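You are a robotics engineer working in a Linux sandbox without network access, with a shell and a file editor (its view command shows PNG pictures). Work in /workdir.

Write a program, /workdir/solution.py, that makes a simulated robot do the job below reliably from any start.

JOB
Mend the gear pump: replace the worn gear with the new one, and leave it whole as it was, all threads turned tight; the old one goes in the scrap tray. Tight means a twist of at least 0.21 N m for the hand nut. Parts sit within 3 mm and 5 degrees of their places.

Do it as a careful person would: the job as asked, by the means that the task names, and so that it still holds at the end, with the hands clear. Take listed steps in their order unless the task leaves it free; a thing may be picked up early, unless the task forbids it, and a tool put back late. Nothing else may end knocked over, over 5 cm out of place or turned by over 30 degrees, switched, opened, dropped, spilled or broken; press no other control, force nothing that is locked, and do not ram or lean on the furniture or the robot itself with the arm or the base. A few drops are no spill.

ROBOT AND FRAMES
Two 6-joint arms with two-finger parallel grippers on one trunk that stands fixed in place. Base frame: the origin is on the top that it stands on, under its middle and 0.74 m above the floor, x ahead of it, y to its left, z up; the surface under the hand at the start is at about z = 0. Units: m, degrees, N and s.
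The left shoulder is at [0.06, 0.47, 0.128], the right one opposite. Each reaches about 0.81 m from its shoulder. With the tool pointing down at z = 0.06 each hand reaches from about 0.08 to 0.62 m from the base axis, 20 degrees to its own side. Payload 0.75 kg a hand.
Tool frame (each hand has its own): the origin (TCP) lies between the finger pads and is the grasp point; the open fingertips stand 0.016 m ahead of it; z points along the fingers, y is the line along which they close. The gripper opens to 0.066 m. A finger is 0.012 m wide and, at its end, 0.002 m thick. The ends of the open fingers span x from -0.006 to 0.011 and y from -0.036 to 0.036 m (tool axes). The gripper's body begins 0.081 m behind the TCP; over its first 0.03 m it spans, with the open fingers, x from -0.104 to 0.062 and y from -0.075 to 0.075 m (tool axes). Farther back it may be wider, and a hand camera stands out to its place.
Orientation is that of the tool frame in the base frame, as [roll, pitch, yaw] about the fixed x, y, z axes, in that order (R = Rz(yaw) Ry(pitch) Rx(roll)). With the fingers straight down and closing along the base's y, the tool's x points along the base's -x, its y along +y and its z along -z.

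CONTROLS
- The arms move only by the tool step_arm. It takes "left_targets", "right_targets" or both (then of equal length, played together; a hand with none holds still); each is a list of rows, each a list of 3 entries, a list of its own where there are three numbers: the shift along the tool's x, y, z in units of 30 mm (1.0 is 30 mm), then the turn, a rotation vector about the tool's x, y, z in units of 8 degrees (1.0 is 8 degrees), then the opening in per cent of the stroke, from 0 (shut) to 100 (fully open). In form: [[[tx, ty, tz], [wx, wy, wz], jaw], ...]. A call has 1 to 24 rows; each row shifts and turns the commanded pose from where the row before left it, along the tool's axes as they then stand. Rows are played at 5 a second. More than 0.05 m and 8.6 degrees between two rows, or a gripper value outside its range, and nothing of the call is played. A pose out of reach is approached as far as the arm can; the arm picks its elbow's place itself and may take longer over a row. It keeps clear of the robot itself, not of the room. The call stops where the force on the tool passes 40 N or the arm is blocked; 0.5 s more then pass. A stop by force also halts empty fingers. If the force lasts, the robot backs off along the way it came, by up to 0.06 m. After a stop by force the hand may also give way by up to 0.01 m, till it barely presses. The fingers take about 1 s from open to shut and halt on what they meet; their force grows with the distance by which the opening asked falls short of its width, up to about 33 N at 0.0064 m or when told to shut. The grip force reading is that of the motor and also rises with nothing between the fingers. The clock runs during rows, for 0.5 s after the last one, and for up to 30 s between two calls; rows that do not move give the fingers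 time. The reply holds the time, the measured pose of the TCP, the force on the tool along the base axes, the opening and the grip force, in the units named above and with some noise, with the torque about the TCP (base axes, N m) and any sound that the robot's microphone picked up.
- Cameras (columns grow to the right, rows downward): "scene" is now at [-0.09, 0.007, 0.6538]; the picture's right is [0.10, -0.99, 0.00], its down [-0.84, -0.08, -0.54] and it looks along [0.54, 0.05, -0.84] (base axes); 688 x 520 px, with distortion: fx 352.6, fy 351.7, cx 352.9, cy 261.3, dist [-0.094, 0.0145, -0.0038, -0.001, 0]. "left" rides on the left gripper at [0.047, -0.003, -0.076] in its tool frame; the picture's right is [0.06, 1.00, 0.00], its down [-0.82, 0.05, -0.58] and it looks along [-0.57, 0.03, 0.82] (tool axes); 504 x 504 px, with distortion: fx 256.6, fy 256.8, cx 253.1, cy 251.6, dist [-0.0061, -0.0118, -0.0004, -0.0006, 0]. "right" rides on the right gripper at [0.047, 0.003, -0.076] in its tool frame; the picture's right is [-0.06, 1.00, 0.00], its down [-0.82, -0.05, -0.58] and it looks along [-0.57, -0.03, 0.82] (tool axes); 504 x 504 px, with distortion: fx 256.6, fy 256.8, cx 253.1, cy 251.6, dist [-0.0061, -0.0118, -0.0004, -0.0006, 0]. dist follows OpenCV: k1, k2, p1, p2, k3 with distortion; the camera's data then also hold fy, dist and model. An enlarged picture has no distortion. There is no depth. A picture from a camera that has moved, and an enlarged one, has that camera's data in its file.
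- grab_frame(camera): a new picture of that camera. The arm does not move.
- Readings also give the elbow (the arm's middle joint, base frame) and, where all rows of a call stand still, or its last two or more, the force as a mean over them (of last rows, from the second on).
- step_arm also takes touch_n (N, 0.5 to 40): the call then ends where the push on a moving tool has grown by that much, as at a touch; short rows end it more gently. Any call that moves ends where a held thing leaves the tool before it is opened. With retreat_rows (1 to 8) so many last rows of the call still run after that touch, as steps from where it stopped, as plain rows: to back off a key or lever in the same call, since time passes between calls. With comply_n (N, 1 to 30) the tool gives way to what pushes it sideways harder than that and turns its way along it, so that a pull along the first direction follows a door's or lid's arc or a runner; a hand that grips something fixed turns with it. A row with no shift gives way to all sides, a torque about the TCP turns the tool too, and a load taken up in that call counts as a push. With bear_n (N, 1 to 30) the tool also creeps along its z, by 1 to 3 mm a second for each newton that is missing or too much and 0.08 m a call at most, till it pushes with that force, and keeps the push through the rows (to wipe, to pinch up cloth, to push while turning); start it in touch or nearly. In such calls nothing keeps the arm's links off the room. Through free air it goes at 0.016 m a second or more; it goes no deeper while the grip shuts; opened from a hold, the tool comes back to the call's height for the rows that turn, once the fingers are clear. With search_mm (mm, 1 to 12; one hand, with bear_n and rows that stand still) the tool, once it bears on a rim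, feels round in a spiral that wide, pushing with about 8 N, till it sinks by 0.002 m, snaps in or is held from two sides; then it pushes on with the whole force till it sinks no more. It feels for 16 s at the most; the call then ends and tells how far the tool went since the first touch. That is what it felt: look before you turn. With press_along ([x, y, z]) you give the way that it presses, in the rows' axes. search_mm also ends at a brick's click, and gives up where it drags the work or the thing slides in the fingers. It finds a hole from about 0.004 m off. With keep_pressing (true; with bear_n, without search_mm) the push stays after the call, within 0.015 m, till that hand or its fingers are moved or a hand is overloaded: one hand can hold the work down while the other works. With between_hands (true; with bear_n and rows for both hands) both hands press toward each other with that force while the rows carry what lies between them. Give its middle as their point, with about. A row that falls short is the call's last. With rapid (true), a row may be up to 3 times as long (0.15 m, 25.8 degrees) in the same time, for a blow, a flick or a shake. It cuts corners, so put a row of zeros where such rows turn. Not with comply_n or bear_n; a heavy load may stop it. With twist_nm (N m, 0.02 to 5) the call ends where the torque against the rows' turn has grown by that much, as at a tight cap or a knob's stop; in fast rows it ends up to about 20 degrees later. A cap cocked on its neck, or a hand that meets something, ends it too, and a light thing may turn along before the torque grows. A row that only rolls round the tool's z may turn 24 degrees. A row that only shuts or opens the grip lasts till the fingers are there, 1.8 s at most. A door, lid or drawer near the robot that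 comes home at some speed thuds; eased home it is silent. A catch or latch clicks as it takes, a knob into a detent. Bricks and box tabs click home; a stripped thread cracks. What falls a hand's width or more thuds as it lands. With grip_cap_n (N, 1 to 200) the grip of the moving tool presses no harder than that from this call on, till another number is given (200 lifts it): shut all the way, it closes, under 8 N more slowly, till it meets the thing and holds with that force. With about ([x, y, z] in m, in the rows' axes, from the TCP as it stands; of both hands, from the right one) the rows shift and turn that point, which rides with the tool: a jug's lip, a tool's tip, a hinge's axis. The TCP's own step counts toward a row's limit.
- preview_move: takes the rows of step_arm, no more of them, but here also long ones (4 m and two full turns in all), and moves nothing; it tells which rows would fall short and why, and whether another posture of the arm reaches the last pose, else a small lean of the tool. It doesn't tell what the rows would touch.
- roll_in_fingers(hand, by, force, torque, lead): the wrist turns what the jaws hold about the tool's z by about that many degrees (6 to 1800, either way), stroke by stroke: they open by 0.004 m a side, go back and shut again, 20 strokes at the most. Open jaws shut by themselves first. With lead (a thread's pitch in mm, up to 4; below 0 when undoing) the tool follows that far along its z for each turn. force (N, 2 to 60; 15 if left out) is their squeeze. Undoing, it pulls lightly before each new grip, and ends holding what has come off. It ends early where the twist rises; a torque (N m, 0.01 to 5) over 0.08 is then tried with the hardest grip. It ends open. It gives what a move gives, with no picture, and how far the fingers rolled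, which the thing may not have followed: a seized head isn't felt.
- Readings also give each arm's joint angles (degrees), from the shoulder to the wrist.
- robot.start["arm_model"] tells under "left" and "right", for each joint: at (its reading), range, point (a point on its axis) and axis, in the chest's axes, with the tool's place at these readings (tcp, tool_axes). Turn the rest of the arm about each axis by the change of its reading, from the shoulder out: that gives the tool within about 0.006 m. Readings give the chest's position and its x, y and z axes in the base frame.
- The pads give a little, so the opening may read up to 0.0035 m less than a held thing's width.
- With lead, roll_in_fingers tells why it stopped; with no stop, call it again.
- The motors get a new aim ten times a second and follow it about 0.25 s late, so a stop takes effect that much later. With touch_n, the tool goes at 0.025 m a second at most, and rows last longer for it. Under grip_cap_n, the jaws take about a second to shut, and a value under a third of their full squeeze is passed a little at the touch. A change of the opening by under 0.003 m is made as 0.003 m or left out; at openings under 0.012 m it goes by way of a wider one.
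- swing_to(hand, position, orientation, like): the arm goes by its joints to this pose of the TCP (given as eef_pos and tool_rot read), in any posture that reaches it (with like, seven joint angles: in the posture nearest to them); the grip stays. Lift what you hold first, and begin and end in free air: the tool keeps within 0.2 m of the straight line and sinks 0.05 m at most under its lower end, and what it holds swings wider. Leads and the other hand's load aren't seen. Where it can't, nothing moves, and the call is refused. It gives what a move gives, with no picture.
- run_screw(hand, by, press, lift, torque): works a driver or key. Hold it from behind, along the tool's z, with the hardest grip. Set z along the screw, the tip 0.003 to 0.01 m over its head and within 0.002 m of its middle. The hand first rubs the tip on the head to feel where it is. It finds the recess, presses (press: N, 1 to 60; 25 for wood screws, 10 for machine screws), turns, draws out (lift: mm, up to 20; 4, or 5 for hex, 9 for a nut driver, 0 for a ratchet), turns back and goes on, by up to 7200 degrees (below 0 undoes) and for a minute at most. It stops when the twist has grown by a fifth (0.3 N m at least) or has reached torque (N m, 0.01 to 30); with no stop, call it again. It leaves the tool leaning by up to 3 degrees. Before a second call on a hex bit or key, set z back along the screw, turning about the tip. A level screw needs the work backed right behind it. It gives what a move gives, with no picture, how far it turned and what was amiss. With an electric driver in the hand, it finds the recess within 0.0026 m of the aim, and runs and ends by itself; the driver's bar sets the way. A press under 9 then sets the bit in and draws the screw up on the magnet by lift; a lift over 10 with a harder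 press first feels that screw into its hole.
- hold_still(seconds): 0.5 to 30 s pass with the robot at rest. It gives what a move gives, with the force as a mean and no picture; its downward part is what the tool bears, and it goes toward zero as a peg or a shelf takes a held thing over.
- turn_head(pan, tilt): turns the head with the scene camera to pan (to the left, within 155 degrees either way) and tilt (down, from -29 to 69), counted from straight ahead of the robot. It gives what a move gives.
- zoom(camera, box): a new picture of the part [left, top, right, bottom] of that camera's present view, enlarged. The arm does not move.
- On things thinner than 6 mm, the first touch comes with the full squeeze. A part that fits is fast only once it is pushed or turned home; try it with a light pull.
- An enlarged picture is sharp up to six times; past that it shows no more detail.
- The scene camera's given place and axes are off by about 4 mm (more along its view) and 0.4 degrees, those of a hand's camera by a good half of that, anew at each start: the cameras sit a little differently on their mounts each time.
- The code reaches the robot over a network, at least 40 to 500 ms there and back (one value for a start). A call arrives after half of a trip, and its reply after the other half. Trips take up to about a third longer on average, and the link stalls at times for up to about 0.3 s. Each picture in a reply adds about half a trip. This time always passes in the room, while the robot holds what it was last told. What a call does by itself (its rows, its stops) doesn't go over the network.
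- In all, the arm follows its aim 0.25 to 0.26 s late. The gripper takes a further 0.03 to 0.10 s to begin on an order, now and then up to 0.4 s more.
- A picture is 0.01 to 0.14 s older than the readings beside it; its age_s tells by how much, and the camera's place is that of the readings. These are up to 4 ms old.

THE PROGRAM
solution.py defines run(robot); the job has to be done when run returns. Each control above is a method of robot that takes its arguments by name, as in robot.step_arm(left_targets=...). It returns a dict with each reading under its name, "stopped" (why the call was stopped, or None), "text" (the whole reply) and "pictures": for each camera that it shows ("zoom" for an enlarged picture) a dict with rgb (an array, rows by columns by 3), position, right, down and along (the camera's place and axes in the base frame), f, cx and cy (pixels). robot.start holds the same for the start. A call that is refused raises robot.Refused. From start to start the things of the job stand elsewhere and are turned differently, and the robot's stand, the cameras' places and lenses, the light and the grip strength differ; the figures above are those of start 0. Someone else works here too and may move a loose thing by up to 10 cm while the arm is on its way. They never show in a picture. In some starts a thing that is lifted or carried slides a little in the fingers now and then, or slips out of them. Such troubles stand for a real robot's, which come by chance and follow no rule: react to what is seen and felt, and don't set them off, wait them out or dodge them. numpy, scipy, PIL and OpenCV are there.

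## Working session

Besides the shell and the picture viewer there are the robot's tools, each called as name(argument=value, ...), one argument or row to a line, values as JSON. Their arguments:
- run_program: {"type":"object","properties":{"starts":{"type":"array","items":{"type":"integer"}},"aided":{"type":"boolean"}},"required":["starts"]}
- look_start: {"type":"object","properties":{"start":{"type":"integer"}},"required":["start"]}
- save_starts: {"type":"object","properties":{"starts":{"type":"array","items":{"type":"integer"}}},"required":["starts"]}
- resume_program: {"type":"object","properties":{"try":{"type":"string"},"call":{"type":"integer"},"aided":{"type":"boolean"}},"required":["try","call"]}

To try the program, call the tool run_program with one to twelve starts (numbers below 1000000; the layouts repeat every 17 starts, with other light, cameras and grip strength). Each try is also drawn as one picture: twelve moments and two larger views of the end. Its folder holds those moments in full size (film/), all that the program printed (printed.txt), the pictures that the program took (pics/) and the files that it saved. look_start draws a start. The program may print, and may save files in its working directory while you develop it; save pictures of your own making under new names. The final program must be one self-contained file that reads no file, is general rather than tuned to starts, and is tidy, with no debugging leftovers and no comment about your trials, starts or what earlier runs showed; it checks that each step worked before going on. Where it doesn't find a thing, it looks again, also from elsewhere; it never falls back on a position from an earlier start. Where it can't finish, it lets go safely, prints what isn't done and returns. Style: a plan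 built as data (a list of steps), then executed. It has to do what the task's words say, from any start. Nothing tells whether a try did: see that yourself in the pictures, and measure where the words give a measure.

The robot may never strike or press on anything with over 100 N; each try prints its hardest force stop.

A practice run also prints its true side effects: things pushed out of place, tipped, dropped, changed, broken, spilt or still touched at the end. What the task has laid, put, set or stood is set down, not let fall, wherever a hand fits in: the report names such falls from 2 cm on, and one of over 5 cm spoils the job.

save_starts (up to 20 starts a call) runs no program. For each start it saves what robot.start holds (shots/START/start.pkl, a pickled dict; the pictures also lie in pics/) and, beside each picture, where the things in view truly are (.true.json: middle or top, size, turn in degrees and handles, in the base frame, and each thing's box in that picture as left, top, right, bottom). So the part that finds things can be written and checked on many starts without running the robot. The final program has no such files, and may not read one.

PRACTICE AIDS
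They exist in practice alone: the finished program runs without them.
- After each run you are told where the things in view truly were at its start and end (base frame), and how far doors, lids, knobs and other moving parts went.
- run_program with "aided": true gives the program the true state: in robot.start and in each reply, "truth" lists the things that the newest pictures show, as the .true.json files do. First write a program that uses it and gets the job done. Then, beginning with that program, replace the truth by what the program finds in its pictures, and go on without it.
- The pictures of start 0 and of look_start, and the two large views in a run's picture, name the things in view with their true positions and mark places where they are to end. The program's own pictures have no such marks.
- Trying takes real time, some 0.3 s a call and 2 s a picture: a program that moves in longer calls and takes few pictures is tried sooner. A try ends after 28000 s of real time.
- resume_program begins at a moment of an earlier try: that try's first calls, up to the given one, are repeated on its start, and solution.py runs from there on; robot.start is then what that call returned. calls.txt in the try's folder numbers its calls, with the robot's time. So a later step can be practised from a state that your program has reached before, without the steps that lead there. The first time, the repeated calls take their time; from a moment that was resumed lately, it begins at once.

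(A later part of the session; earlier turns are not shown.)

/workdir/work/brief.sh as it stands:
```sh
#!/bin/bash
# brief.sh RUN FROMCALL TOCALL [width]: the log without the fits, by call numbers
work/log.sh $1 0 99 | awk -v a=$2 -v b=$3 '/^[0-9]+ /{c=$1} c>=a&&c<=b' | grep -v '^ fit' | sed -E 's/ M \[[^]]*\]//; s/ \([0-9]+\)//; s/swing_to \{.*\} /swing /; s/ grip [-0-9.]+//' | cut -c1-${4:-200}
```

```bash
cd /workdir && sed -n 1635,2040p solution.py
```

```text
# ----------------------------------------------------------------------------
# The work. Each step goes on from whatever state it finds, so it can be tried again.
# ----------------------------------------------------------------------------

SNUG, TIGHT = 0.15, 0.4  # N m as read, which includes the wrist's own friction
FREE_PULL = 19  # N: a nut that takes more to lift is still on its thread
OVER_BOSS = 86 * MM
LIGHT_GRIP, FULL_GRIP = 14, 200  # N


class Fitter:
    def __init__(self, robot):
        self.arm = Arm(robot)
        self.bench = Bench(robot, self.arm)

    # Taking hold and letting go

    def reach_round(self, thing, grasps=Thing.grasps, choice=None):
        """Brings the open fingers round a thing that has just been located. Gives the grasp."""
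        arm, bench = self.arm, self.bench
        first = bench.best_grasp(thing, choice or grasps(thing))
        thing.shunned.append(first)
        above = shift(z=30 * MM if thing.fallen else 20 * MM)
        if thing.is_plate:
            above = shift(*-first[:3, 2] * (thing.shape[0].top + 6 * MM))
        arm.jaw = thing.jaw_at(first)
        if thing.fallen or abs(arm.aim(first)[2]) > 30 * DEG or tilt_of(inv(arm.pose) @ first) > 15 * DEG:
            bench.travel(shift(z=30 * MM) @ above @ first)
        arm.move(above @ first, touch_n=25)
        if not bench.seen_again(thing):
            raise Trouble('a part is no longer where it was')
        tool = min(grasps(thing), key=lambda tool: norm(to_twist(inv(first) @ tool)))
        arm.settle(above @ tool, (1.5, 9, 2, 3), tries=2)
        arm.move(tool, 5 * MM, touch_n=25)
        arm.settle(tool, (0.8, 1.1, 0.8, 1.5), tries=2)
        return tool

    def close_on(self, thing, force=FULL_GRIP):
        """Gives the thing's pose in the tool's frame."""
        arm, bench = self.arm, self.bench
        grip = inv(arm.pose) @ (thing.pose if thing.is_plate else thing.facing(thing.pose, yaw_of(arm.pose)))
        arm.queue_rest()
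        arm.queue_jaw(0)
        arm.play(grip_cap_n=force)
        if not bench.grips(thing):
            raise Trouble('the fingers did not close on the part')
        thing.shunned.clear()
        return shift(y=-grip[1, 3] * thing.is_plate) @ grip

    def let_go(self, jaw):
        arm, bench = self.arm, self.bench
        bench.solids()
        bench.held, arm.load = None, 0.0
        arm.queue_rest()
        arm.queue_jaw(min(jaw, STROKE))
        arm.play(grip_cap_n=FULL_GRIP)

    def slide_clear(self, plate):
        """Takes a hemmed-in plate wherever the fingers fit, and draws it over the mat to where there is room."""
        arm, bench = self.arm, self.bench
        self.reach_round(plate, Thing.side_grasps)
        grip = self.close_on(plate)
        plate.pose = arm.pose @ grip
        arm.push(shift(z=MM) @ shift(*bench.way_out(plate)) @ arm.pose, 4 * MM, touch_n=25)
        plate.pose = arm.pose @ grip
        self.let_go(STROKE)
        arm.move(shift(z=50 * MM) @ arm.pose, 15 * MM)

    def shove(self, plate):
        """Pushes a plate that gives the fingers no hold, so that it slides free or falls flat."""
        arm, bench = self.arm, self.bench
        tool, slide = bench.best_shove(plate)
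        plate.shunned.append(tool)
        over = shift(z=corners_of(plate.shape, plate.pose)[:, 2].max() + 25 * MM + TIP - tool[2, 3])
        arm.jaw = NARROW
        bench.travel(over @ tool)
        arm.move(tool, 5 * MM, touch_n=25)
        arm.push(shift(*slide) @ tool, 4 * MM, touch_n=25)
        plate.pose = plate.resting((*(plate.centre + (arm.pose - tool)[:3, 3])[:2], 0), yaw_of(plate.pose))
        arm.push(shift(*-slide / norm(slide) * 8 * MM) @ arm.pose)
        arm.move(over @ arm.pose, 15 * MM)

    def turn_over(self, cover, choice):
        """Takes an overturned cover off its middle, so lightly that it swings, and lays it down the right way up."""
        arm = self.arm
        pinch = self.reach_round(cover, Thing.pinches, choice)
        if not cover.overturned:
            raise Trouble('it is not clear which way up the cover lies')
        self.close_on(cover, LIGHT_GRIP)
        arm.load = cover.weight / 2
        for tool in cover.somersault(pinch):
            arm.push(tool, 8 * MM)
        self.let_go(STROKE)
        cover.pose = cover.resting((*cover.pose[:2, 3], 0), yaw_of(cover.pose))
        arm.move(shift(z=50 * MM) @ arm.pose, 15 * MM)

    def make_ready(self, plate):
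        """Turns over, slides or shoves a plate that cannot be lifted as it lies. Tells whether there was need."""
        if plate.overturned and (choice := self.bench.roomy_pinches(plate)):
            self.turn_over(plate, choice)
            return True
        means = self.bench.means_for(plate)
        plate.tried[means] += 1
        if means != 'lift':
            (self.slide_clear if means == 'slide' else self.shove)(plate)
        return means != 'lift'

    def lift(self):
        """Lifts the held thing clear of the pump or of its floor. A cocked plate would jam, so it is levelled first."""
        arm, bench, thing = self.arm, self.bench, self.bench.held
        arm.load = thing.weight
        bench.solids()
        if thing.is_plate and 4 * DEG < tilt_of(thing.pose) < 45 * DEG and thing.centre[2] > 50 * MM:
            high_end = shift(x=np.sign(thing.pose[2, 0]) * STUDS[0] * MM)
            flat = level((thing.pose @ high_end)[:3, 3], yaw_of(thing.pose)) @ inv(high_end)
            arm.push(flat @ inv(bench.grip), 2 * MM)
            bench.solids()
        if bench.in_pump(thing):
            rise = thing.entry + 12 * MM - bench.raised(thing)
            axis = (bench.pump @ thing.home - thing.pose)[:2, 3].clip(-MM, MM) / 2
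            arm.push(shift(*axis, max(rise, 0)) @ arm.pose, 5 * MM)
        else:
            arm.push(shift(z=20 * MM) @ arm.pose, 7 * MM)

    def take(self, thing, unless):
        """Lifts the thing with a good grip, unless it already lies as it should. Tells whether it is held.

        What has fallen over, or sits badly in the fingers, is set down on the mat and taken anew.
        """
        bench = self.bench
        for _ in range(6):
            if bench.held is not thing:
                bench.locate(thing)
                if unless(thing):
                    return False
                if thing.is_plate and self.make_ready(thing):
                    continue
                self.reach_round(thing)
                bench.grip = (self.unscrew if thing.shape is NUT and bench.is_seated(thing) else self.close_on)(thing)
                bench.held = thing
            self.lift()
            if bench.measure_grip() and bench.holds_well():
                thing.tried.clear()
                return True
            self.lay_down(bench.free_spot())
        raise Trouble('a part cannot be given a good grip')

    def lay_down(self, pose):
        """Sets the held thing down in this pose and rises over it."""
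        arm, bench, thing = self.arm, self.bench, self.bench.held
        bench.travel(shift(z=28 * MM) @ pose @ inv(bench.grip))
        sure = bench.measure_grip()
        tool = pose @ inv(bench.grip)
        arm.move(shift(z=(12 if sure else 24) * MM) @ tool, 7 * MM)
        for _ in range(3):  # a joint's friction can pass for a touch
            arm.push(shift(z=-12 * MM) @ tool, 2.5 * MM, touch_n=8)
            if (arm.pose - tool)[2, 3] < 5 * MM:
                break
        self.let_go(max(thing.jaw + 8 * MM, arm.opening + 12 * MM))
        arm.move(shift(z=thing.height - thing.hold[1] + 30 * MM) @ arm.pose, 15 * MM)

    def recover(self):
        """After a trouble: keeps a part that is still held, else opens the fingers and rises."""
        arm, thing = self.arm, self.bench.held
        arm.rows = []
        if not (thing and arm.holding):
            self.let_go(thing.jaw if thing else max(arm.opening + 6 * MM, arm.jaw))
            arm.push(shift(z=max(0.13 - arm.pose[2, 3], 0)) @ arm.pose, 15 * MM)

    # Nuts

    def regrip(self, nut, way):
        """Grips a nut anew, with the wrist wound back for a stroke that is clockwise if way is 1."""
        arm = self.arm
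        nut.shunned.clear()
        place = *(self.bench.pump @ nut.home)[:2, 3], max(nut.pose[2, 3] + nut.hold[1], OVER_BOSS) + TIP
        arm.queue_rest(downward(place, yaw_of(arm.pose)))
        arm.queue_jaw(nut.jaw)
        arm.queue_roll(arm.angles[5] - way * WRIST_END)
        arm.play()
        arm.settle(downward(place, yaw_of(arm.pose)), (1.5, 1.5, 1, 8), tries=2)
        arm.queue_rest()
        arm.queue_jaw(0)
        arm.queue(shift(z=-1.5 * MM * (way > 0)) @ arm.command)

    def turn_nut(self, nut, angle, pace=None, **options):
        """Turns the gripped nut clockwise and keeps count of its height."""
        arm, bench = self.arm, self.bench
        before = arm.angles[5]
        arm.queue_roll(angle, pace)
        arm.play(**options)
        if abs(arm.opening - nut.width) > 2 * MM:
            raise Trouble('the fingers are not squarely on the nut')
        height = bench.raised(nut) + (arm.angles[5] - before) / (2 * np.pi) * PITCH
        nut.pose = bench.pump @ nut.home @ shift(z=np.clip(height, 0, THREAD))

    def unscrew(self, nut):
        """Turns a nut between the open fingers until a light pull lifts it. Gives its pose in the tool's frame."""
        arm, bench = self.arm, self.bench
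        for _ in range(11):
            self.regrip(nut, -1)
            self.turn_nut(nut, arm.angles[5] - WRIST_END)
            if bench.raised(nut) > THREAD - PITCH / 2:
                tool = arm.pose
                arm.push(shift(z=4.5 * MM) @ tool, 2 * MM)
                if (arm.pose - tool)[2, 3] > 2.2 * MM and arm.pull < FREE_PULL:
                    return inv(tool) @ nut.facing(nut.pose, yaw_of(tool))
                arm.push(tool)
        raise Trouble('the nut does not come off')

    def tighten(self, nut):
        """Runs a nut down, and turns it in small steps once it resists, until it is tight."""
        arm = self.arm
        for _ in range(11):
            self.regrip(nut, 1)
            torques = [0.0]
            while arm.angles[5] > 10 * DEG - WRIST_END and len(torques) < 60:
                self.turn_nut(nut, (1 if torques[-1] > TIGHT else 2.5) * DEG)
                torques.append(arm.torque)
                if min(torques[-2:]) > TIGHT:
                    return
                if max(torques[-2:]) < SNUG:
                    pace = 15 * DEG if self.bench.raised(nut) < 3 * PITCH else None
                    self.turn_nut(nut, arm.angles[5] + WRIST_END, pace, twist_nm=SNUG)
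        raise Trouble('the nut does not get tight')

    def screw_on(self, nut):
        arm, bench = self.arm, self.bench
        self.put_in(nut)
        self.reach_round(nut)
        self.tighten(nut)
        arm.queue_jaw(nut.jaw)
        arm.play()
        arm.move(shift(z=25 * MM) @ arm.pose, 15 * MM)
        if not bench.revisit(nut) or bench.raised(nut) > 3 * MM:
            raise Trouble('the nut is not down on the cover')

    # The other steps

    def find_pump(self, _):
        arm, bench = self.arm, self.bench
        bench.face_the_work()
        for view in bench.lookouts(OPEN_AIR):
            bench.pump = bench.pump_in(view)
            if bench.pump is not None:
                bench.take_stock()
                arm.jaw = STROKE
                arm.travel(bench.pump @ downward((0, 0, 0.16), np.pi / 2), 0.2)
                if bench.eye.calibrate() and bench.first_bearings():
                    return
        raise Trouble('the pump is nowhere to be seen')

    def set_aside(self, thing):
        bench = self.bench
        if self.take(thing, unless=bench.is_aside):
            self.lay_down(bench.free_spot())
            bench.locate(thing)
            if not bench.is_aside(thing):
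                raise Trouble('a part is not laid aside')

    def tell_gears(self, worn):
        """Finds out in which pocket the worn gear is: it is browner than the drive gear."""
        bench = self.bench
        drive, new = bench.things['drive gear'], bench.things['new gear']
        gears = [drive, worn]
        for yaw in (0, np.pi / 2):
            for gear, x in zip(gears, POCKETS):
                gear.home = shift(x * MM, 0, 15.3 * MM)
                gear.pose = bench.pump @ gear.home
            bench.travel(bench.pump @ downward((0, 0, 0.125), yaw))
            if bench.seen_in_pump(worn) and bench.seen_in_pump(drive):
                view = bench.eye.look(corners_of(PUMP[1:2], bench.pump))
                browner = np.diff([np.median(bench.tints_on(view, gear, gear.pose)[:, 0]) for gear in gears])[0]
                if browner < 0:
                    drive.home, drive.pose, worn.home, worn.pose = worn.home, worn.pose, drive.home, drive.pose
                new.home = worn.home
                if abs(browner) > 0.1:
                    return
        raise Trouble('the gears cannot be told apart')

    def scrap(self, gear):
        bench, tray = self.bench, self.bench.things['tray']
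        if self.take(gear, unless=bench.is_in_tray):
            bench.locate(tray)
            self.lay_down(gear.resting((*tray.pose[:2, 3], TRAY_FLOOR), yaw_of(gear.pose)))
            bench.locate(gear)
        bench.locate(tray)
        if not bench.is_in_tray(gear):
            raise Trouble('the gear is not in the tray')

    def seat_for(self, thing, yaw):
        """The thing's pose in the pump that is turned nearest to yaw; a gear's meshes with the drive gear."""
        bench = self.bench
        seat = bench.pump @ thing.home
        if thing.shape is GEAR:
            seat = seat @ turn(z=thing.period / 2 - yaw_of(inv(bench.pump) @ bench.things['drive gear'].pose))
        return thing.facing(shift(z=THREAD * (thing.shape is NUT)) @ seat, yaw)

    def lower_to(self, pose):
        """Lowers the held thing to this pose. Tells whether it got there.

        After a stop the hand gives way upward even if the thing was home, so a gentler push follows.
        """
        arm, bench, thing = self.arm, self.bench, self.bench.held
        for beyond in (2 * MM, 0):
            played = arm.push(shift(z=-beyond) @ pose @ inv(bench.grip), 4 * MM, touch_n=22)
            bench.check_grip()
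            if played or tilt_of(thing.pose) > 2 * DEG:
                break
        return (thing.pose - pose)[2, 3] < 2 * MM and tilt_of(thing.pose) < 4 * DEG

    def put_in(self, thing):
        arm, bench = self.arm, self.bench
        if not self.take(thing, unless=bench.is_seated):
            return
        home = bench.pump @ thing.home
        seat = self.seat_for(thing, bench.yaw_at_pump(thing) + wrap(yaw_of(thing.pose) - yaw_of(arm.pose), np.pi))
        bench.travel(shift(z=STUD_TOP + 12 * MM - seat[2, 3]) @ seat @ inv(bench.grip))
        bench.check_grip()
        if thing.shape is not GEAR:
            bench.take_bearings()
        elif not bench.seen_in_pump(bench.things['drive gear']):
            raise Trouble('the drive gear is not to be seen')
        seat = self.seat_for(thing, yaw_of(seat))
        mouth = shift(z=home[2, 3] + thing.entry - seat[2, 3]) @ seat
        arm.move(shift(z=7 * MM) @ mouth @ inv(bench.grip), 12 * MM)
        for aside in np.array([(0, 0), (0, 0), (0.8, 0), (-0.8, 0), (0, 0.8), (0, -0.8)]) * MM:
            arm.move(shift(*aside, 3 * MM) @ mouth @ inv(bench.grip), 4 * MM)
            bench.take_bearings()
            bench.check_grip()
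            arm.settle(shift(*aside, 2.5 * MM) @ mouth @ inv(bench.grip), (0.45, 1.3, 0.6, 0.35),
                       ahead=TIP + thing.hold[1])
            if self.lower_to(shift(*aside, -5 * MM) @ mouth) and self.lower_to(seat):
                break
            arm.push(shift(z=7 * MM) @ mouth @ inv(bench.grip), 5 * MM)
        else:
            raise Trouble('a part does not go in')
        self.let_go(thing.jaw)
        arm.move(shift(z=thing.height - thing.hold[1] + 25 * MM) @ arm.pose, 15 * MM)
        if not (bench.seen_in_pump(thing) and bench.is_seated(thing)):
            raise Trouble('a part is not down in its place')

    def withdraw(self, _):
        """Sets down what is still held, and lifts the open hand clear."""
        arm, bench = self.arm, self.bench
        self.recover()
        if bench.held:
            self.lift()
            self.lay_down(bench.free_spot())
        arm.jaw = STROKE
        arm.travel(downward((*arm.pose[:2, 3], 0.25), yaw_of(arm.pose)), 0.25)


# ----------------------------------------------------------------------------
# The plan
# ----------------------------------------------------------------------------

PLAN = [
    ('find the pump', Fitter.find_pump, None),
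    ('take off the left nut', Fitter.set_aside, 'left nut'),
    ('take off the right nut', Fitter.set_aside, 'right nut'),
    ('lift off the cover', Fitter.set_aside, 'cover'),
    ('lift off the bearing plate', Fitter.set_aside, 'bearing plate'),
    ('lift off the wear plate', Fitter.set_aside, 'wear plate'),
    ('find the worn gear', Fitter.tell_gears, 'worn gear'),
    ('put the worn gear in the scrap tray', Fitter.scrap, 'worn gear'),
    ('put in the new gear', Fitter.put_in, 'new gear'),
    ('put back the wear plate', Fitter.put_in, 'wear plate'),
    ('put back the bearing plate', Fitter.put_in, 'bearing plate'),
    ('put back the cover', Fitter.put_in, 'cover'),
    ('screw on the left nut', Fitter.screw_on, 'left nut'),
    ('screw on the right nut', Fitter.screw_on, 'right nut'),
    ('go over the left nut again', Fitter.screw_on, 'left nut'),
    ('see that the worn gear is still in the tray', Fitter.scrap, 'worn gear'),
    ('take the hand away', Fitter.withdraw, None),
]
ATTEMPTS = 8


def carry_out(fitter, step, refusal):
    """Tries a step until it has worked. Tells whether it has."""
    words, action, name = step
    for attempt in range(ATTEMPTS):
        try:
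            if attempt:
                fitter.recover()
            action(fitter, fitter.bench.things.get(name))
            return True
        except (Trouble, refusal) as trouble:
            print(f'{words}: {trouble}')
    return False


def run(robot):
    fitter = Fitter(robot)
    for number, step in enumerate(PLAN):
        if not carry_out(fitter, step, robot.Refused):
            carry_out(fitter, PLAN[-1], robot.Refused)
            print('Not done:', '; '.join(words for words, _, _ in PLAN[number:-1] or [step]))
            return
    print('The pump is mended.')
```

run_program(
  starts=[120,121,122,123,124,125,126,127,128,129,130,131],
)

```text
start 120: the program ran to its end; ended at 681 s after 445 calls; force stops 0; side effects: none; picture: runs/051_start120/film.png
truly, at the start (base frame, m): new gear middle [0.371, 0.276, 0.025], turned -87.0 degrees; wear plate middle [0.26, 0.272, 0.052], turned -90.0 degrees; bearing plate middle [0.26, 0.272, 0.061], turned -90.0 degrees; pump cover middle [0.26, 0.272, 0.077], turned -90.0 degrees; hand nut middle [0.26, 0.318, 0.084], turned -90.0 degrees; hand nut middle [0.26, 0.226, 0.084], turned -90.0 degrees; scrap tray top [0.163, 0.066, 0.004], turned -101.0 degrees; stirrer gland middle [0.262, -0.669, 0.077], turned -90.0 degrees; stem thermometer middle [0.2, -0.669, 0.049], turned -90.0 degrees; leaflet middle [0.539, -0.308, 0.133], turned -90.0 degrees; leaflet middle [0.548, 0.195, 0.133], turned -102.0 degrees; paddle stirrer middle [0.475, -0.765, 0.09], turned -90.0 degrees
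truly, at the end (base frame, m): new gear middle [0.26, 0.257, 0.04], turned -72.0 degrees; wear plate middle [0.26, 0.273, 0.052], turned -90.0 degrees; bearing plate middle [0.26, 0.273, 0.061], turned -90.0 degrees; pump cover middle [0.26, 0.272, 0.077], turned -90.0 degrees; hand nut middle [0.26, 0.318, 0.084], turned 175.0 degrees; hand nut middle [0.26, 0.226, 0.084], turned 10.0 degrees; worn gear middle [0.163, 0.069, 0.029], turned -72.0 degrees; scrap tray top [0.163, 0.066, 0.004], turned -101.0 degrees; scrap tray middle [0.163, 0.066, 0.018], turned -101.0 degrees; centring ring middle [0.226, -0.052, 0.007], turned -90.0 degrees; centring ring middle [0.298, -0.052, 0.007], turned -90.0 degrees; hose nozzle middle [0.24, -0.122, 0.024], turned -90.0 degrees; stirrer gland middle [0.262, -0.669, 0.077], turned -90.0 degrees; vent plug middle [0.315, -0.118, 0.024], turned -90.0 degrees; stem thermometer middle [0.2, -0.669, 0.049], turned -90.0 degrees; centring ring middle [0.37, -0.052, 0.007], turned -90.0 degrees
The pump is mended.

start 121: the program ran to its end; ended at 908 s after 513 calls; force stops 0; side effects: none; picture: runs/051_start121/film.png
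truly, at the start (base frame, m): new gear middle [0.375, 0.333, 0.025], turned 86.0 degrees; wear plate middle [0.26, 0.222, 0.052], turned -90.0 degrees; bearing plate middle [0.26, 0.222, 0.061], turned -90.0 degrees; pump cover middle [0.26, 0.222, 0.077], turned -90.0 degrees; hand nut middle [0.26, 0.268, 0.084], turned -90.0 degrees; hand nut middle [0.26, 0.176, 0.084], turned -90.0 degrees; scrap tray top [0.232, 0.017, 0.004], turned -76.0 degrees; leaflet middle [0.539, -0.358, 0.133], turned -90.0 degrees; stirrer gland middle [0.262, -0.719, 0.077], turned -90.0 degrees; stem thermometer middle [0.2, -0.719, 0.049], turned -90.0 degrees; leaflet middle [0.566, 0.221, 0.133], turned -97.0 degrees; vent plug middle [0.315, -0.168, 0.024], turned -90.0 degrees; hose nozzle middle [0.24, -0.172, 0.024], turned -90.0 degrees; vacuum sensor middle [0.39, -0.172, 0.026], turned -90.0 degrees
truly, at the end (base frame, m): new gear middle [0.26, 0.206, 0.04], turned -180.0 degrees; wear plate middle [0.261, 0.221, 0.052], turned -90.0 degrees; bearing plate middle [0.26, 0.221, 0.061], turned -90.0 degrees; pump cover middle [0.26, 0.221, 0.076], turned -90.0 degrees; hand nut middle [0.26, 0.268, 0.083], turned 133.0 degrees; hand nut middle [0.26, 0.176, 0.083], turned 9.0 degrees; worn gear middle [0.233, 0.016, 0.029], turned -87.0 degrees; scrap tray top [0.232, 0.017, 0.004], turned -76.0 degrees; scrap tray middle [0.232, 0.017, 0.018], turned -76.0 degrees; centring ring middle [0.226, -0.102, 0.007], turned -90.0 degrees; centring ring middle [0.298, -0.102, 0.007], turned -90.0 degrees; hose nozzle middle [0.24, -0.172, 0.024], turned -90.0 degrees; centring ring middle [0.37, -0.102, 0.007], turned -90.0 degrees; vent plug middle [0.315, -0.168, 0.024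], turned -90.0 degrees; vacuum sensor middle [0.39, -0.172, 0.026], turned -90.0 degrees; leaflet middle [0.539, -0.358, 0.133], turned -90.0 degrees
put in the new gear: a part is no longer where it was
The pump is mended.

start 122: the program ran to its end; ended at 870 s after 456 calls; force stops 0; side effects: none; picture: runs/051_start122/film.png
truly, at the start (base frame, m): new gear middle [0.355, 0.317, 0.025], turned 89.0 degrees; wear plate middle [0.26, 0.272, 0.052], turned -90.0 degrees; bearing plate middle [0.26, 0.272, 0.061], turned -90.0 degrees; pump cover middle [0.26, 0.272, 0.077], turned -90.0 degrees; hand nut middle [0.26, 0.318, 0.084], turned -90.0 degrees; hand nut middle [0.26, 0.226, 0.084], turned -90.0 degrees; scrap tray top [0.357, 0.085, 0.004], turned -101.0 degrees; stirrer gland middle [0.262, -0.669, 0.077], turned -90.0 degrees; stem thermometer middle [0.2, -0.669, 0.049], turned -90.0 degrees; leaflet middle [0.556, 0.274, 0.133], turned -93.0 degrees; leaflet middle [0.539, -0.308, 0.133], turned -90.0 degrees; scrap tray middle [0.357, 0.085, 0.018], turned -101.0 degrees; paddle stirrer middle [0.475, -0.765, 0.09], turned -90.0 degrees
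truly, at the end (base frame, m): new gear middle [0.26, 0.256, 0.04], turned 108.0 degrees; wear plate middle [0.26, 0.272, 0.052], turned -90.0 degrees; bearing plate middle [0.261, 0.271, 0.061], turned -90.0 degrees; pump cover middle [0.26, 0.271, 0.077], turned -90.0 degrees; hand nut middle [0.26, 0.318, 0.084], turned -157.0 degrees; hand nut middle [0.26, 0.226, 0.084], turned 21.0 degrees; worn gear middle [0.357, 0.086, 0.029], turned -87.0 degrees; scrap tray top [0.357, 0.085, 0.004], turned -101.0 degrees; scrap tray middle [0.357, 0.085, 0.018], turned -101.0 degrees; centring ring middle [0.37, -0.052, 0.007], turned -90.0 degrees; centring ring middle [0.298, -0.052, 0.007], turned -90.0 degrees; centring ring middle [0.226, -0.052, 0.007], turned -90.0 degrees; vent plug middle [0.315, -0.118, 0.024], turned -90.0 degrees; vacuum sensor middle [0.39, -0.122, 0.026], turned -90.0 degrees; leaflet middle [0.556, 0.274, 0.133], turned -93.0 degrees; stirrer gland middle [0.262, -0.669, 0.077], turned -90.0 degrees
The pump is mended.

start 123: the program ran to its end; ended at 736 s after 452 calls; force stops 0; side effects: none; picture: runs/051_start123/film.png
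truly, at the start (base frame, m): new gear middle [0.326, 0.478, 0.025], turned 168.0 degrees; wear plate middle [0.26, 0.322, 0.052], turned -90.0 degrees; bearing plate middle [0.26, 0.322, 0.061], turned -90.0 degrees; pump cover middle [0.26, 0.322, 0.077], turned -90.0 degrees; hand nut middle [0.26, 0.368, 0.084], turned -90.0 degrees; hand nut middle [0.26, 0.276, 0.084], turned -90.0 degrees; scrap tray top [0.222, 0.119, 0.004], turned -58.0 degrees; stirrer gland middle [0.262, -0.619, 0.077], turned -90.0 degrees; stem thermometer middle [0.2, -0.619, 0.049], turned -90.0 degrees; scrap tray middle [0.222, 0.119, 0.018], turned -58.0 degrees; leaflet middle [0.564, 0.203, 0.133], turned -85.0 degrees; leaflet middle [0.539, -0.258, 0.133], turned -90.0 degrees; head plate middle [0.152, -0.745, 0.022], turned 90.0 degrees
truly, at the end (base frame, m): new gear middle [0.26, 0.306, 0.04], turned -180.0 degrees; wear plate middle [0.26, 0.322, 0.052], turned -90.0 degrees; bearing plate middle [0.26, 0.321, 0.061], turned -90.0 degrees; pump cover middle [0.26, 0.321, 0.076], turned -90.0 degrees; hand nut middle [0.26, 0.368, 0.083], turned 174.0 degrees; hand nut middle [0.26, 0.276, 0.083], turned 12.0 degrees; worn gear middle [0.222, 0.121, 0.029], turned -87.0 degrees; scrap tray top [0.222, 0.119, 0.004], turned -58.0 degrees; scrap tray middle [0.222, 0.119, 0.018], turned -58.0 degrees; centring ring middle [0.226, -0.002, 0.007], turned -90.0 degrees; centring ring middle [0.298, -0.002, 0.007], turned -90.0 degrees; stirrer gland middle [0.262, -0.619, 0.077], turned -90.0 degrees; hose nozzle middle [0.24, -0.072, 0.024], turned -90.0 degrees; stem thermometer middle [0.2, -0.619, 0.049], turned -90.0 degrees; vent plug middle [0.315, -0.068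, 0.024], turned -90.0 degrees; centring ring middle [0.37, -0.002, 0.007], turned -90.0 degrees
The pump is mended.

start 124: the program ran to its end; ended at 892 s after 458 calls; force stops 0; side effects: none; picture: runs/051_start124/film.png
truly, at the start (base frame, m): new gear middle [0.323, 0.23, 0.025], turned 57.0 degrees; wear plate middle [0.26, 0.272, 0.052], turned -90.0 degrees; bearing plate middle [0.26, 0.272, 0.061], turned -90.0 degrees; pump cover middle [0.26, 0.272, 0.077], turned -90.0 degrees; hand nut middle [0.26, 0.318, 0.084], turned -90.0 degrees; hand nut middle [0.26, 0.226, 0.084], turned -90.0 degrees; scrap tray top [0.239, 0.055, 0.004], turned -83.0 degrees; stirrer gland middle [0.262, -0.669, 0.077], turned -90.0 degrees; stem thermometer middle [0.2, -0.669, 0.049], turned -90.0 degrees; leaflet middle [0.536, 0.34, 0.133], turned -91.0 degrees; leaflet middle [0.539, -0.308, 0.133], turned -90.0 degrees
truly, at the end (base frame, m): new gear middle [0.26, 0.257, 0.04], turned 73.0 degrees; wear plate middle [0.261, 0.272, 0.052], turned -90.0 degrees; bearing plate middle [0.261, 0.272, 0.061], turned -90.0 degrees; pump cover middle [0.261, 0.272, 0.077], turned -90.0 degrees; hand nut middle [0.26, 0.318, 0.084], turned -170.0 degrees; hand nut middle [0.26, 0.226, 0.084], turned 137.0 degrees; worn gear middle [0.24, 0.057, 0.029], turned -86.0 degrees; scrap tray top [0.239, 0.055, 0.004], turned -83.0 degrees; scrap tray middle [0.239, 0.055, 0.018], turned -83.0 degrees; centring ring middle [0.226, -0.052, 0.007], turned -90.0 degrees; centring ring middle [0.298, -0.052, 0.007], turned -90.0 degrees; hose nozzle middle [0.24, -0.122, 0.024], turned -90.0 degrees; centring ring middle [0.37, -0.052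, 0.007], turned -90.0 degrees; vent plug middle [0.315, -0.118, 0.024], turned -90.0 degrees; vacuum sensor middle [0.39, -0.122, 0.026], turned -90.0 degrees; stirrer gland middle [0.262, -0.669, 0.077], turned -90.0 degrees
The pump is mended.

start 125: the program ran to its end; ended at 845 s after 452 calls; force stops 0; side effects: none; picture: runs/051_start125/film.png
truly, at the start (base frame, m): new gear middle [0.346, 0.195, 0.025], turned -98.0 degrees; wear plate middle [0.26, 0.272, 0.052], turned -90.0 degrees; bearing plate middle [0.26, 0.272, 0.061], turned -90.0 degrees; pump cover middle [0.26, 0.272, 0.077], turned -90.0 degrees; hand nut middle [0.26, 0.318, 0.084], turned -90.0 degrees; hand nut middle [0.26, 0.226, 0.084], turned -90.0 degrees; scrap tray top [0.217, 0.099, 0.004], turned -107.0 degrees; stirrer gland middle [0.262, -0.669, 0.077], turned -90.0 degrees; stem thermometer middle [0.2, -0.669, 0.049], turned -90.0 degrees; leaflet middle [0.496, 0.29, 0.133], turned -91.0 degrees; leaflet middle [0.539, -0.308, 0.133], turned -90.0 degrees; scrap tray middle [0.217, 0.099, 0.018], turned -107.0 degrees
truly, at the end (base frame, m): new gear middle [0.26, 0.257, 0.04], turned 0.0 degrees; wear plate middle [0.261, 0.272, 0.052], turned -90.0 degrees; bearing plate middle [0.26, 0.273, 0.061], turned -90.0 degrees; pump cover middle [0.261, 0.271, 0.077], turned -90.0 degrees; hand nut middle [0.26, 0.318, 0.084], turned -160.0 degrees; hand nut middle [0.26, 0.226, 0.084], turned 18.0 degrees; worn gear middle [0.216, 0.102, 0.029], turned -88.0 degrees; scrap tray top [0.217, 0.099, 0.004], turned -107.0 degrees; scrap tray middle [0.217, 0.099, 0.018], turned -107.0 degrees; centring ring middle [0.226, -0.052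, 0.007], turned -90.0 degrees; centring ring middle [0.298, -0.052, 0.007], turned -90.0 degrees; hose nozzle middle [0.24, -0.122, 0.024], turned -90.0 degrees; centring ring middle [0.37, -0.052, 0.007], turned -90.0 degrees; stirrer gland middle [0.262, -0.669, 0.077], turned -90.0 degrees; vent plug middle [0.315, -0.118, 0.024], turned -90.0 degrees; stem thermometer middle [0.2, -0.669, 0.049], turned -90.0 degrees
The pump is mended.

start 126: the program ran to its end; ended at 708 s after 438 calls; force stops 0; side effects: none; picture: runs/051_start126/film.png
truly, at the start (base frame, m): new gear middle [0.187, 0.378, 0.025], turned -165.0 degrees; wear plate middle [0.26, 0.272, 0.052], turned -90.0 degrees; bearing plate middle [0.26, 0.272, 0.061], turned -90.0 degrees; pump cover middle [0.26, 0.272, 0.077], turned -90.0 degrees; hand nut middle [0.26, 0.318, 0.084], turned -90.0 degrees; hand nut middle [0.26, 0.226, 0.084], turned -90.0 degrees; scrap tray top [0.155, 0.102, 0.004], turned -121.0 degrees; stirrer gland middle [0.262, -0.669, 0.077], turned -90.0 degrees; stem thermometer middle [0.2, -0.669, 0.049], turned -90.0 degrees; leaflet middle [0.539, -0.308, 0.133], turned -90.0 degrees; leaflet middle [0.578, 0.197, 0.133], turned -78.0 degrees; paddle stirrer middle [0.475, -0.765, 0.09], turned -90.0 degrees
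truly, at the end (base frame, m): new gear middle [0.26, 0.256, 0.04], turned 180.0 degrees; wear plate middle [0.26, 0.271, 0.052], turned -90.0 degrees; bearing plate middle [0.26, 0.272, 0.061], turned -90.0 degrees; pump cover middle [0.26, 0.272, 0.077], turned -90.0 degrees; hand nut middle [0.26, 0.318, 0.084], turned 172.0 degrees; hand nut middle [0.26, 0.226, 0.084], turned 32.0 degrees; worn gear middle [0.154, 0.103, 0.029], turned -72.0 degrees; scrap tray top [0.155, 0.102, 0.004], turned -121.0 degrees; scrap tray middle [0.155, 0.102, 0.018], turned -121.0 degrees; centring ring middle [0.226, -0.052, 0.007], turned -90.0 degrees; centring ring middle [0.298, -0.052, 0.007], turned -90.0 degrees; stirrer gland middle [0.262, -0.669, 0.077], turned -90.0 degrees; hose nozzle middle [0.24, -0.122, 0.024], turned -90.0 degrees; stem thermometer middle [0.2, -0.669, 0.049], turned -90.0 degrees; vent plug middle [0.315, -0.118, 0.024], turned -90.0 degrees; leaflet middle [0.539, -0.308, 0.133], turned -90.0 degrees
The pump is mended.

start 127: the program ran to its end; ended at 697 s after 434 calls; force stops 0; side effects: none; picture: runs/051_start127/film.png
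truly, at the start (base frame, m): new gear middle [0.369, 0.367, 0.025], turned -126.0 degrees; wear plate middle [0.26, 0.272, 0.052], turned -90.0 degrees; bearing plate middle [0.26, 0.272, 0.061], turned -90.0 degrees; pump cover middle [0.26, 0.272, 0.077], turned -90.0 degrees; hand nut middle [0.26, 0.318, 0.084], turned -90.0 degrees; hand nut middle [0.26, 0.226, 0.084], turned -90.0 degrees; scrap tray top [0.174, 0.094, 0.004], turned -63.0 degrees; stirrer gland middle [0.262, -0.669, 0.077], turned -90.0 degrees; stem thermometer middle [0.2, -0.669, 0.049], turned -90.0 degrees; leaflet middle [0.539, -0.308, 0.133], turned -90.0 degrees; leaflet middle [0.574, 0.209, 0.133], turned -99.0 degrees; scrap tray middle [0.174, 0.094, 0.018], turned -63.0 degrees; paddle stirrer middle [0.475, -0.765, 0.09], turned -90.0 degrees
truly, at the end (base frame, m): new gear middle [0.26, 0.256, 0.04], turned -108.0 degrees; wear plate middle [0.26, 0.271, 0.052], turned -90.0 degrees; bearing plate middle [0.26, 0.272, 0.061], turned -90.0 degrees; pump cover middle [0.261, 0.271, 0.077], turned -90.0 degrees; hand nut middle [0.26, 0.318, 0.084], turned 168.0 degrees; hand nut middle [0.26, 0.226, 0.084], turned -32.0 degrees; worn gear middle [0.173, 0.095, 0.029], turned -87.0 degrees; scrap tray top [0.174, 0.094, 0.004], turned -63.0 degrees; scrap tray middle [0.174, 0.094, 0.018], turned -63.0 degrees; centring ring middle [0.226, -0.052, 0.007], turned -90.0 degrees; centring ring middle [0.298, -0.052, 0.007], turned -90.0 degrees; hose nozzle middle [0.24, -0.122, 0.024], turned -90.0 degrees; stirrer gland middle [0.262, -0.669, 0.077], turned -90.0 degrees; stem thermometer middle [0.2, -0.669, 0.049], turned -90.0 degrees; vent plug middle [0.315,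 -0.118, 0.024], turned -90.0 degrees; centring ring middle [0.37, -0.052, 0.007], turned -90.0 degrees
The pump is mended.

start 128: the program ran to its end; ended at 753 s after 467 calls; force stops 0; side effects: none; picture: runs/051_start128/film.png
truly, at the start (base frame, m): new gear middle [0.303, 0.414, 0.025], turned 166.0 degrees; wear plate middle [0.26, 0.272, 0.052], turned -90.0 degrees; bearing plate middle [0.26, 0.272, 0.061], turned -90.0 degrees; pump cover middle [0.26, 0.272, 0.077], turned -90.0 degrees; hand nut middle [0.26, 0.318, 0.084], turned -90.0 degrees; hand nut middle [0.26, 0.226, 0.084], turned -90.0 degrees; scrap tray top [0.214, 0.071, 0.004], turned -124.0 degrees; stirrer gland middle [0.262, -0.669, 0.077], turned -90.0 degrees; stem thermometer middle [0.2, -0.669, 0.049], turned -90.0 degrees; leaflet middle [0.524, 0.283, 0.133], turned -89.0 degrees; leaflet middle [0.539, -0.308, 0.133], turned -90.0 degrees
truly, at the end (base frame, m): new gear middle [0.26, 0.256, 0.04], turned 180.0 degrees; wear plate middle [0.26, 0.271, 0.052], turned -90.0 degrees; bearing plate middle [0.26, 0.271, 0.061], turned -90.0 degrees; pump cover middle [0.26, 0.272, 0.077], turned -90.0 degrees; hand nut middle [0.26, 0.318, 0.084], turned 173.0 degrees; hand nut middle [0.26, 0.226, 0.084], turned 18.0 degrees; worn gear middle [0.213, 0.073, 0.029], turned -86.0 degrees; scrap tray top [0.214, 0.071, 0.004], turned -124.0 degrees; scrap tray middle [0.214, 0.071, 0.018], turned -124.0 degrees; centring ring middle [0.226, -0.052, 0.007], turned -90.0 degrees; centring ring middle [0.298, -0.052, 0.007], turned -90.0 degrees; hose nozzle middle [0.24, -0.122, 0.024], turned -90.0 degrees; vent plug middle [0.315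, -0.118, 0.024], turned -90.0 degrees; centring ring middle [0.37, -0.052, 0.007], turned -90.0 degrees; stirrer gland middle [0.262, -0.669, 0.077], turned -90.0 degrees; stem thermometer middle [0.2, -0.669, 0.049], turned -90.0 degrees
lift off the wear plate: stopped in row 12 (left hand): the held thing left the tool; the commanded pose is now the measured one
The pump is mended.

start 129: the program ran to its end; ended at 800 s after 473 calls; force stops 0; side effects: none; picture: runs/051_start129/film.png
truly, at the start (base frame, m): new gear middle [0.207, 0.463, 0.025], turned 67.0 degrees; wear plate middle [0.26, 0.272, 0.052], turned -90.0 degrees; bearing plate middle [0.26, 0.272, 0.061], turned -90.0 degrees; pump cover middle [0.26, 0.272, 0.077], turned -90.0 degrees; hand nut middle [0.26, 0.318, 0.084], turned -90.0 degrees; hand nut middle [0.26, 0.226, 0.084], turned -90.0 degrees; scrap tray top [0.178, 0.065, 0.004], turned -76.0 degrees; stirrer gland middle [0.262, -0.669, 0.077], turned -90.0 degrees; stem thermometer middle [0.2, -0.669, 0.049], turned -90.0 degrees; leaflet middle [0.539, -0.308, 0.133], turned -90.0 degrees; leaflet middle [0.561, 0.157, 0.133], turned -108.0 degrees
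truly, at the end (base frame, m): new gear middle [0.26, 0.257, 0.04], turned -36.0 degrees; wear plate middle [0.26, 0.272, 0.052], turned -90.0 degrees; bearing plate middle [0.261, 0.272, 0.061], turned -90.0 degrees; pump cover middle [0.26, 0.272, 0.076], turned -90.0 degrees; hand nut middle [0.26, 0.318, 0.083], turned -167.0 degrees; hand nut middle [0.26, 0.226, 0.083], turned -22.0 degrees; worn gear middle [0.178, 0.069, 0.029], turned -88.0 degrees; scrap tray top [0.178, 0.065, 0.004], turned -76.0 degrees; scrap tray middle [0.178, 0.065, 0.018], turned -76.0 degrees; centring ring middle [0.226, -0.052, 0.007], turned -90.0 degrees; centring ring middle [0.298, -0.052, 0.007], turned -90.0 degrees; hose nozzle middle [0.24, -0.122, 0.024], turned -90.0 degrees; vent plug middle [0.315, -0.118, 0.024], turned -90.0 degrees; stirrer gland middle [0.262, -0.669, 0.077], turned -90.0 degrees; centring ring middle [0.37, -0.052, 0.007], turned -90.0 degrees; stem thermometer middle [0.2, -0.669, 0.049], turned -90.0 degrees
lift off the bearing plate: stopped in row 12 (left hand): the held thing left the tool; the commanded pose is now the measured one
The pump is mended.

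start 130: the program ran to its end; ended at 703 s after 457 calls; force stops 0; side effects: none; picture: runs/051_start130/film.png
truly, at the start (base frame, m): new gear middle [0.352, 0.363, 0.025], turned -134.0 degrees; wear plate middle [0.26, 0.272, 0.052], turned -90.0 degrees; bearing plate middle [0.26, 0.272, 0.061], turned -90.0 degrees; pump cover middle [0.26, 0.272, 0.077], turned -90.0 degrees; hand nut middle [0.26, 0.318, 0.084], turned -90.0 degrees; hand nut middle [0.26, 0.226, 0.084], turned -90.0 degrees; scrap tray top [0.235, 0.084, 0.004], turned -59.0 degrees; stirrer gland middle [0.262, -0.669, 0.077], turned -90.0 degrees; stem thermometer middle [0.2, -0.669, 0.049], turned -90.0 degrees; leaflet middle [0.539, -0.308, 0.133], turned -90.0 degrees; leaflet middle [0.529, 0.142, 0.133], turned -86.0 degrees; scrap tray middle [0.235, 0.084, 0.018], turned -59.0 degrees
truly, at the end (base frame, m): new gear middle [0.26, 0.256, 0.04], turned -108.0 degrees; wear plate middle [0.26, 0.272, 0.052], turned -90.0 degrees; bearing plate middle [0.261, 0.272, 0.061], turned -90.0 degrees; pump cover middle [0.26, 0.272, 0.077], turned -90.0 degrees; hand nut middle [0.26, 0.318, 0.084], turned 179.0 degrees; hand nut middle [0.26, 0.226, 0.084], turned -28.0 degrees; worn gear middle [0.234, 0.085, 0.029], turned -87.0 degrees; scrap tray top [0.235, 0.084, 0.004], turned -59.0 degrees; scrap tray middle [0.235, 0.084, 0.018], turned -59.0 degrees; centring ring middle [0.226, -0.052, 0.007], turned -90.0 degrees; centring ring middle [0.298, -0.052, 0.007], turned -90.0 degrees; centring ring middle [0.37, -0.052, 0.007], turned -90.0 degrees; hose nozzle middle [0.24, -0.122, 0.024], turned -90.0 degrees; vent plug middle [0.315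, -0.118, 0.024], turned -90.0 degrees; stirrer gland middle [0.262, -0.669, 0.077], turned -90.0 degrees; stem thermometer middle [0.2, -0.669, 0.049], turned -90.0 degrees
screw on the right nut: the fingers are not squarely on the nut
The pump is mended.

start 131: the program ran to its end; ended at 729 s after 466 calls; force stops 0; side effects: none; picture: runs/051_start131/film.png
truly, at the start (base frame, m): new gear middle [0.122, 0.2, 0.025], turned -38.0 degrees; wear plate middle [0.21, 0.222, 0.052], turned -90.0 degrees; bearing plate middle [0.21, 0.222, 0.061], turned -90.0 degrees; pump cover middle [0.21, 0.222, 0.077], turned -90.0 degrees; hand nut middle [0.21, 0.268, 0.084], turned -90.0 degrees; hand nut middle [0.21, 0.176, 0.084], turned -90.0 degrees; scrap tray top [0.202, 0.021, 0.004], turned -104.0 degrees; leaflet middle [0.489, -0.358, 0.133], turned -90.0 degrees; stirrer gland middle [0.212, -0.719, 0.077], turned -90.0 degrees; vacuum sensor middle [0.34, -0.172, 0.026], turned -90.0 degrees; vent plug middle [0.265, -0.168, 0.024], turned -90.0 degrees; hose nozzle middle [0.19, -0.172, 0.024], turned -90.0 degrees; paddle stirrer middle [0.425, -0.815, 0.09], turned -90.0 degrees; leaflet middle [0.511, 0.115, 0.133], turned -76.0 degrees
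truly, at the end (base frame, m): new gear middle [0.21, 0.207, 0.04], turned -36.0 degrees; wear plate middle [0.21, 0.222, 0.052], turned -90.0 degrees; bearing plate middle [0.21, 0.222, 0.061], turned -90.0 degrees; pump cover middle [0.211, 0.222, 0.076], turned -90.0 degrees; hand nut middle [0.21, 0.268, 0.083], turned -141.0 degrees; hand nut middle [0.21, 0.176, 0.083], turned 37.0 degrees; worn gear middle [0.2, 0.02, 0.029], turned -86.0 degrees; scrap tray top [0.202, 0.021, 0.004], turned -104.0 degrees; scrap tray middle [0.202, 0.021, 0.018], turned -104.0 degrees; centring ring middle [0.176, -0.102, 0.007], turned -90.0 degrees; centring ring middle [0.248, -0.102, 0.007], turned -90.0 degrees; centring ring middle [0.32, -0.102, 0.007], turned -90.0 degrees; hose nozzle middle [0.19, -0.172, 0.024], turned -90.0 degrees; vent plug middle [0.265, -0.168, 0.024], turned -90.0 degrees; vacuum sensor middle [0.34, -0.172, 0.026], turned -90.0 degrees; leaflet middle [0.489, -0.358, 0.133], turned -90.0 degrees
The pump is mended.
```

View /workdir/runs/051_start130/film.png

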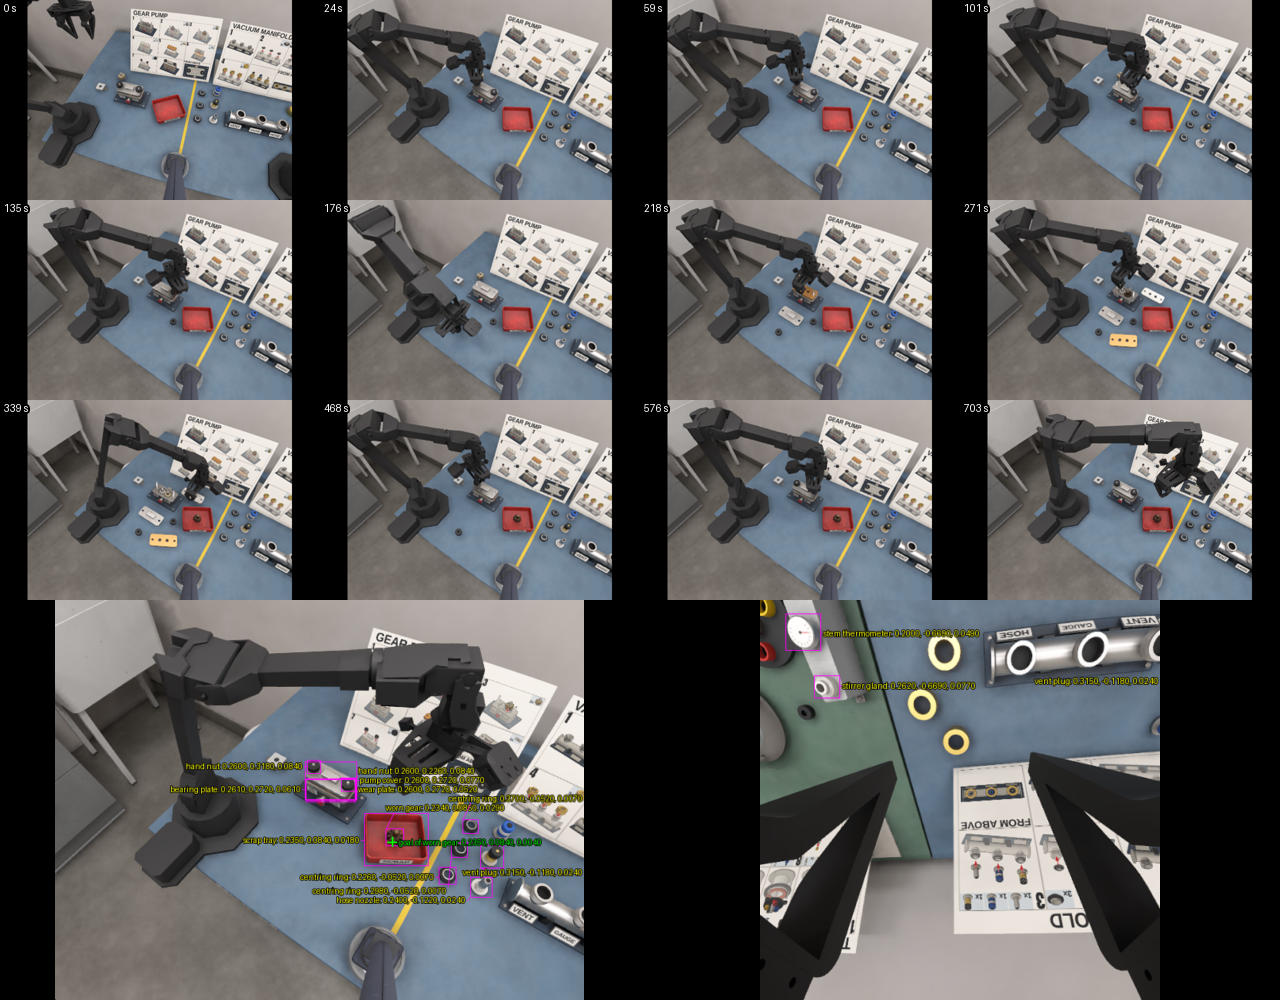

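```bash
cd /workdir && cat work/lg.sh && ls runs/051_start130 && tail -50 runs/051_start130/calls.txt | cut -c1-260
```

```text
#!/bin/bash
# lg.sh RUN FROMCALL TOCALL: short log
work/brief.sh $1 $2 $3 250 | grep -v "^ > \(measure_grip\|seat_for\|travel\|locate\|take\|turn_nut\|lift\|close_on\)" | sed -E "s/ w \[[^]]*\]//; s/'touch_n'/T/; s/'twist_nm'/W/; s/ jaw [0-9.]+//; s/ t [0-9.]+//; s/recognise/rec/; s/centre //" | cut -c1-${4:-150}
calls.txt
film
film.png
pics
printed.txt
solution.py
408 642.8 s step_arm
409 643.6 s swing_to
410 644.4 s step_arm
411 645.1 s step_arm
412 646.5 s step_arm
413 647.7 s step_arm
414 651.5 s step_arm
415 651.5 s zoom
416 651.7 s zoom
417 653.9 s step_arm
418 654.0 s zoom
419 654.2 s zoom
420 656.0 s step_arm
421 657.7 s step_arm
422 659.5 s step_arm
423 660.3 s step_arm
424 661.0 s step_arm
425 662.0 s step_arm
426 662.8 s step_arm
427 663.6 s step_arm
428 664.7 s step_arm
429 665.9 s step_arm
430 667.8 s step_arm
431 667.9 s zoom
432 668.1 s zoom
433 672.3 s step_arm
434 672.4 s zoom
435 672.6 s zoom
436 674.8 s step_arm
437 674.9 s zoom
438 675.1 s zoom
439 676.0 s step_arm
440 677.9 s step_arm
441 678.7 s step_arm
442 679.5 s step_arm
443 682.8 s step_arm
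444 684.6 s step_arm
445 685.4 s step_arm
446 686.5 s step_arm
447 687.7 s step_arm
448 691.3 s step_arm
449 691.3 s zoom
450 691.6 s zoom
451 695.1 s step_arm
452 695.2 s zoom
453 697.5 s step_arm
454 697.6 s zoom
455 699.5 s step_arm
456 700.3 s step_arm
457 702.7 s step_arm
```

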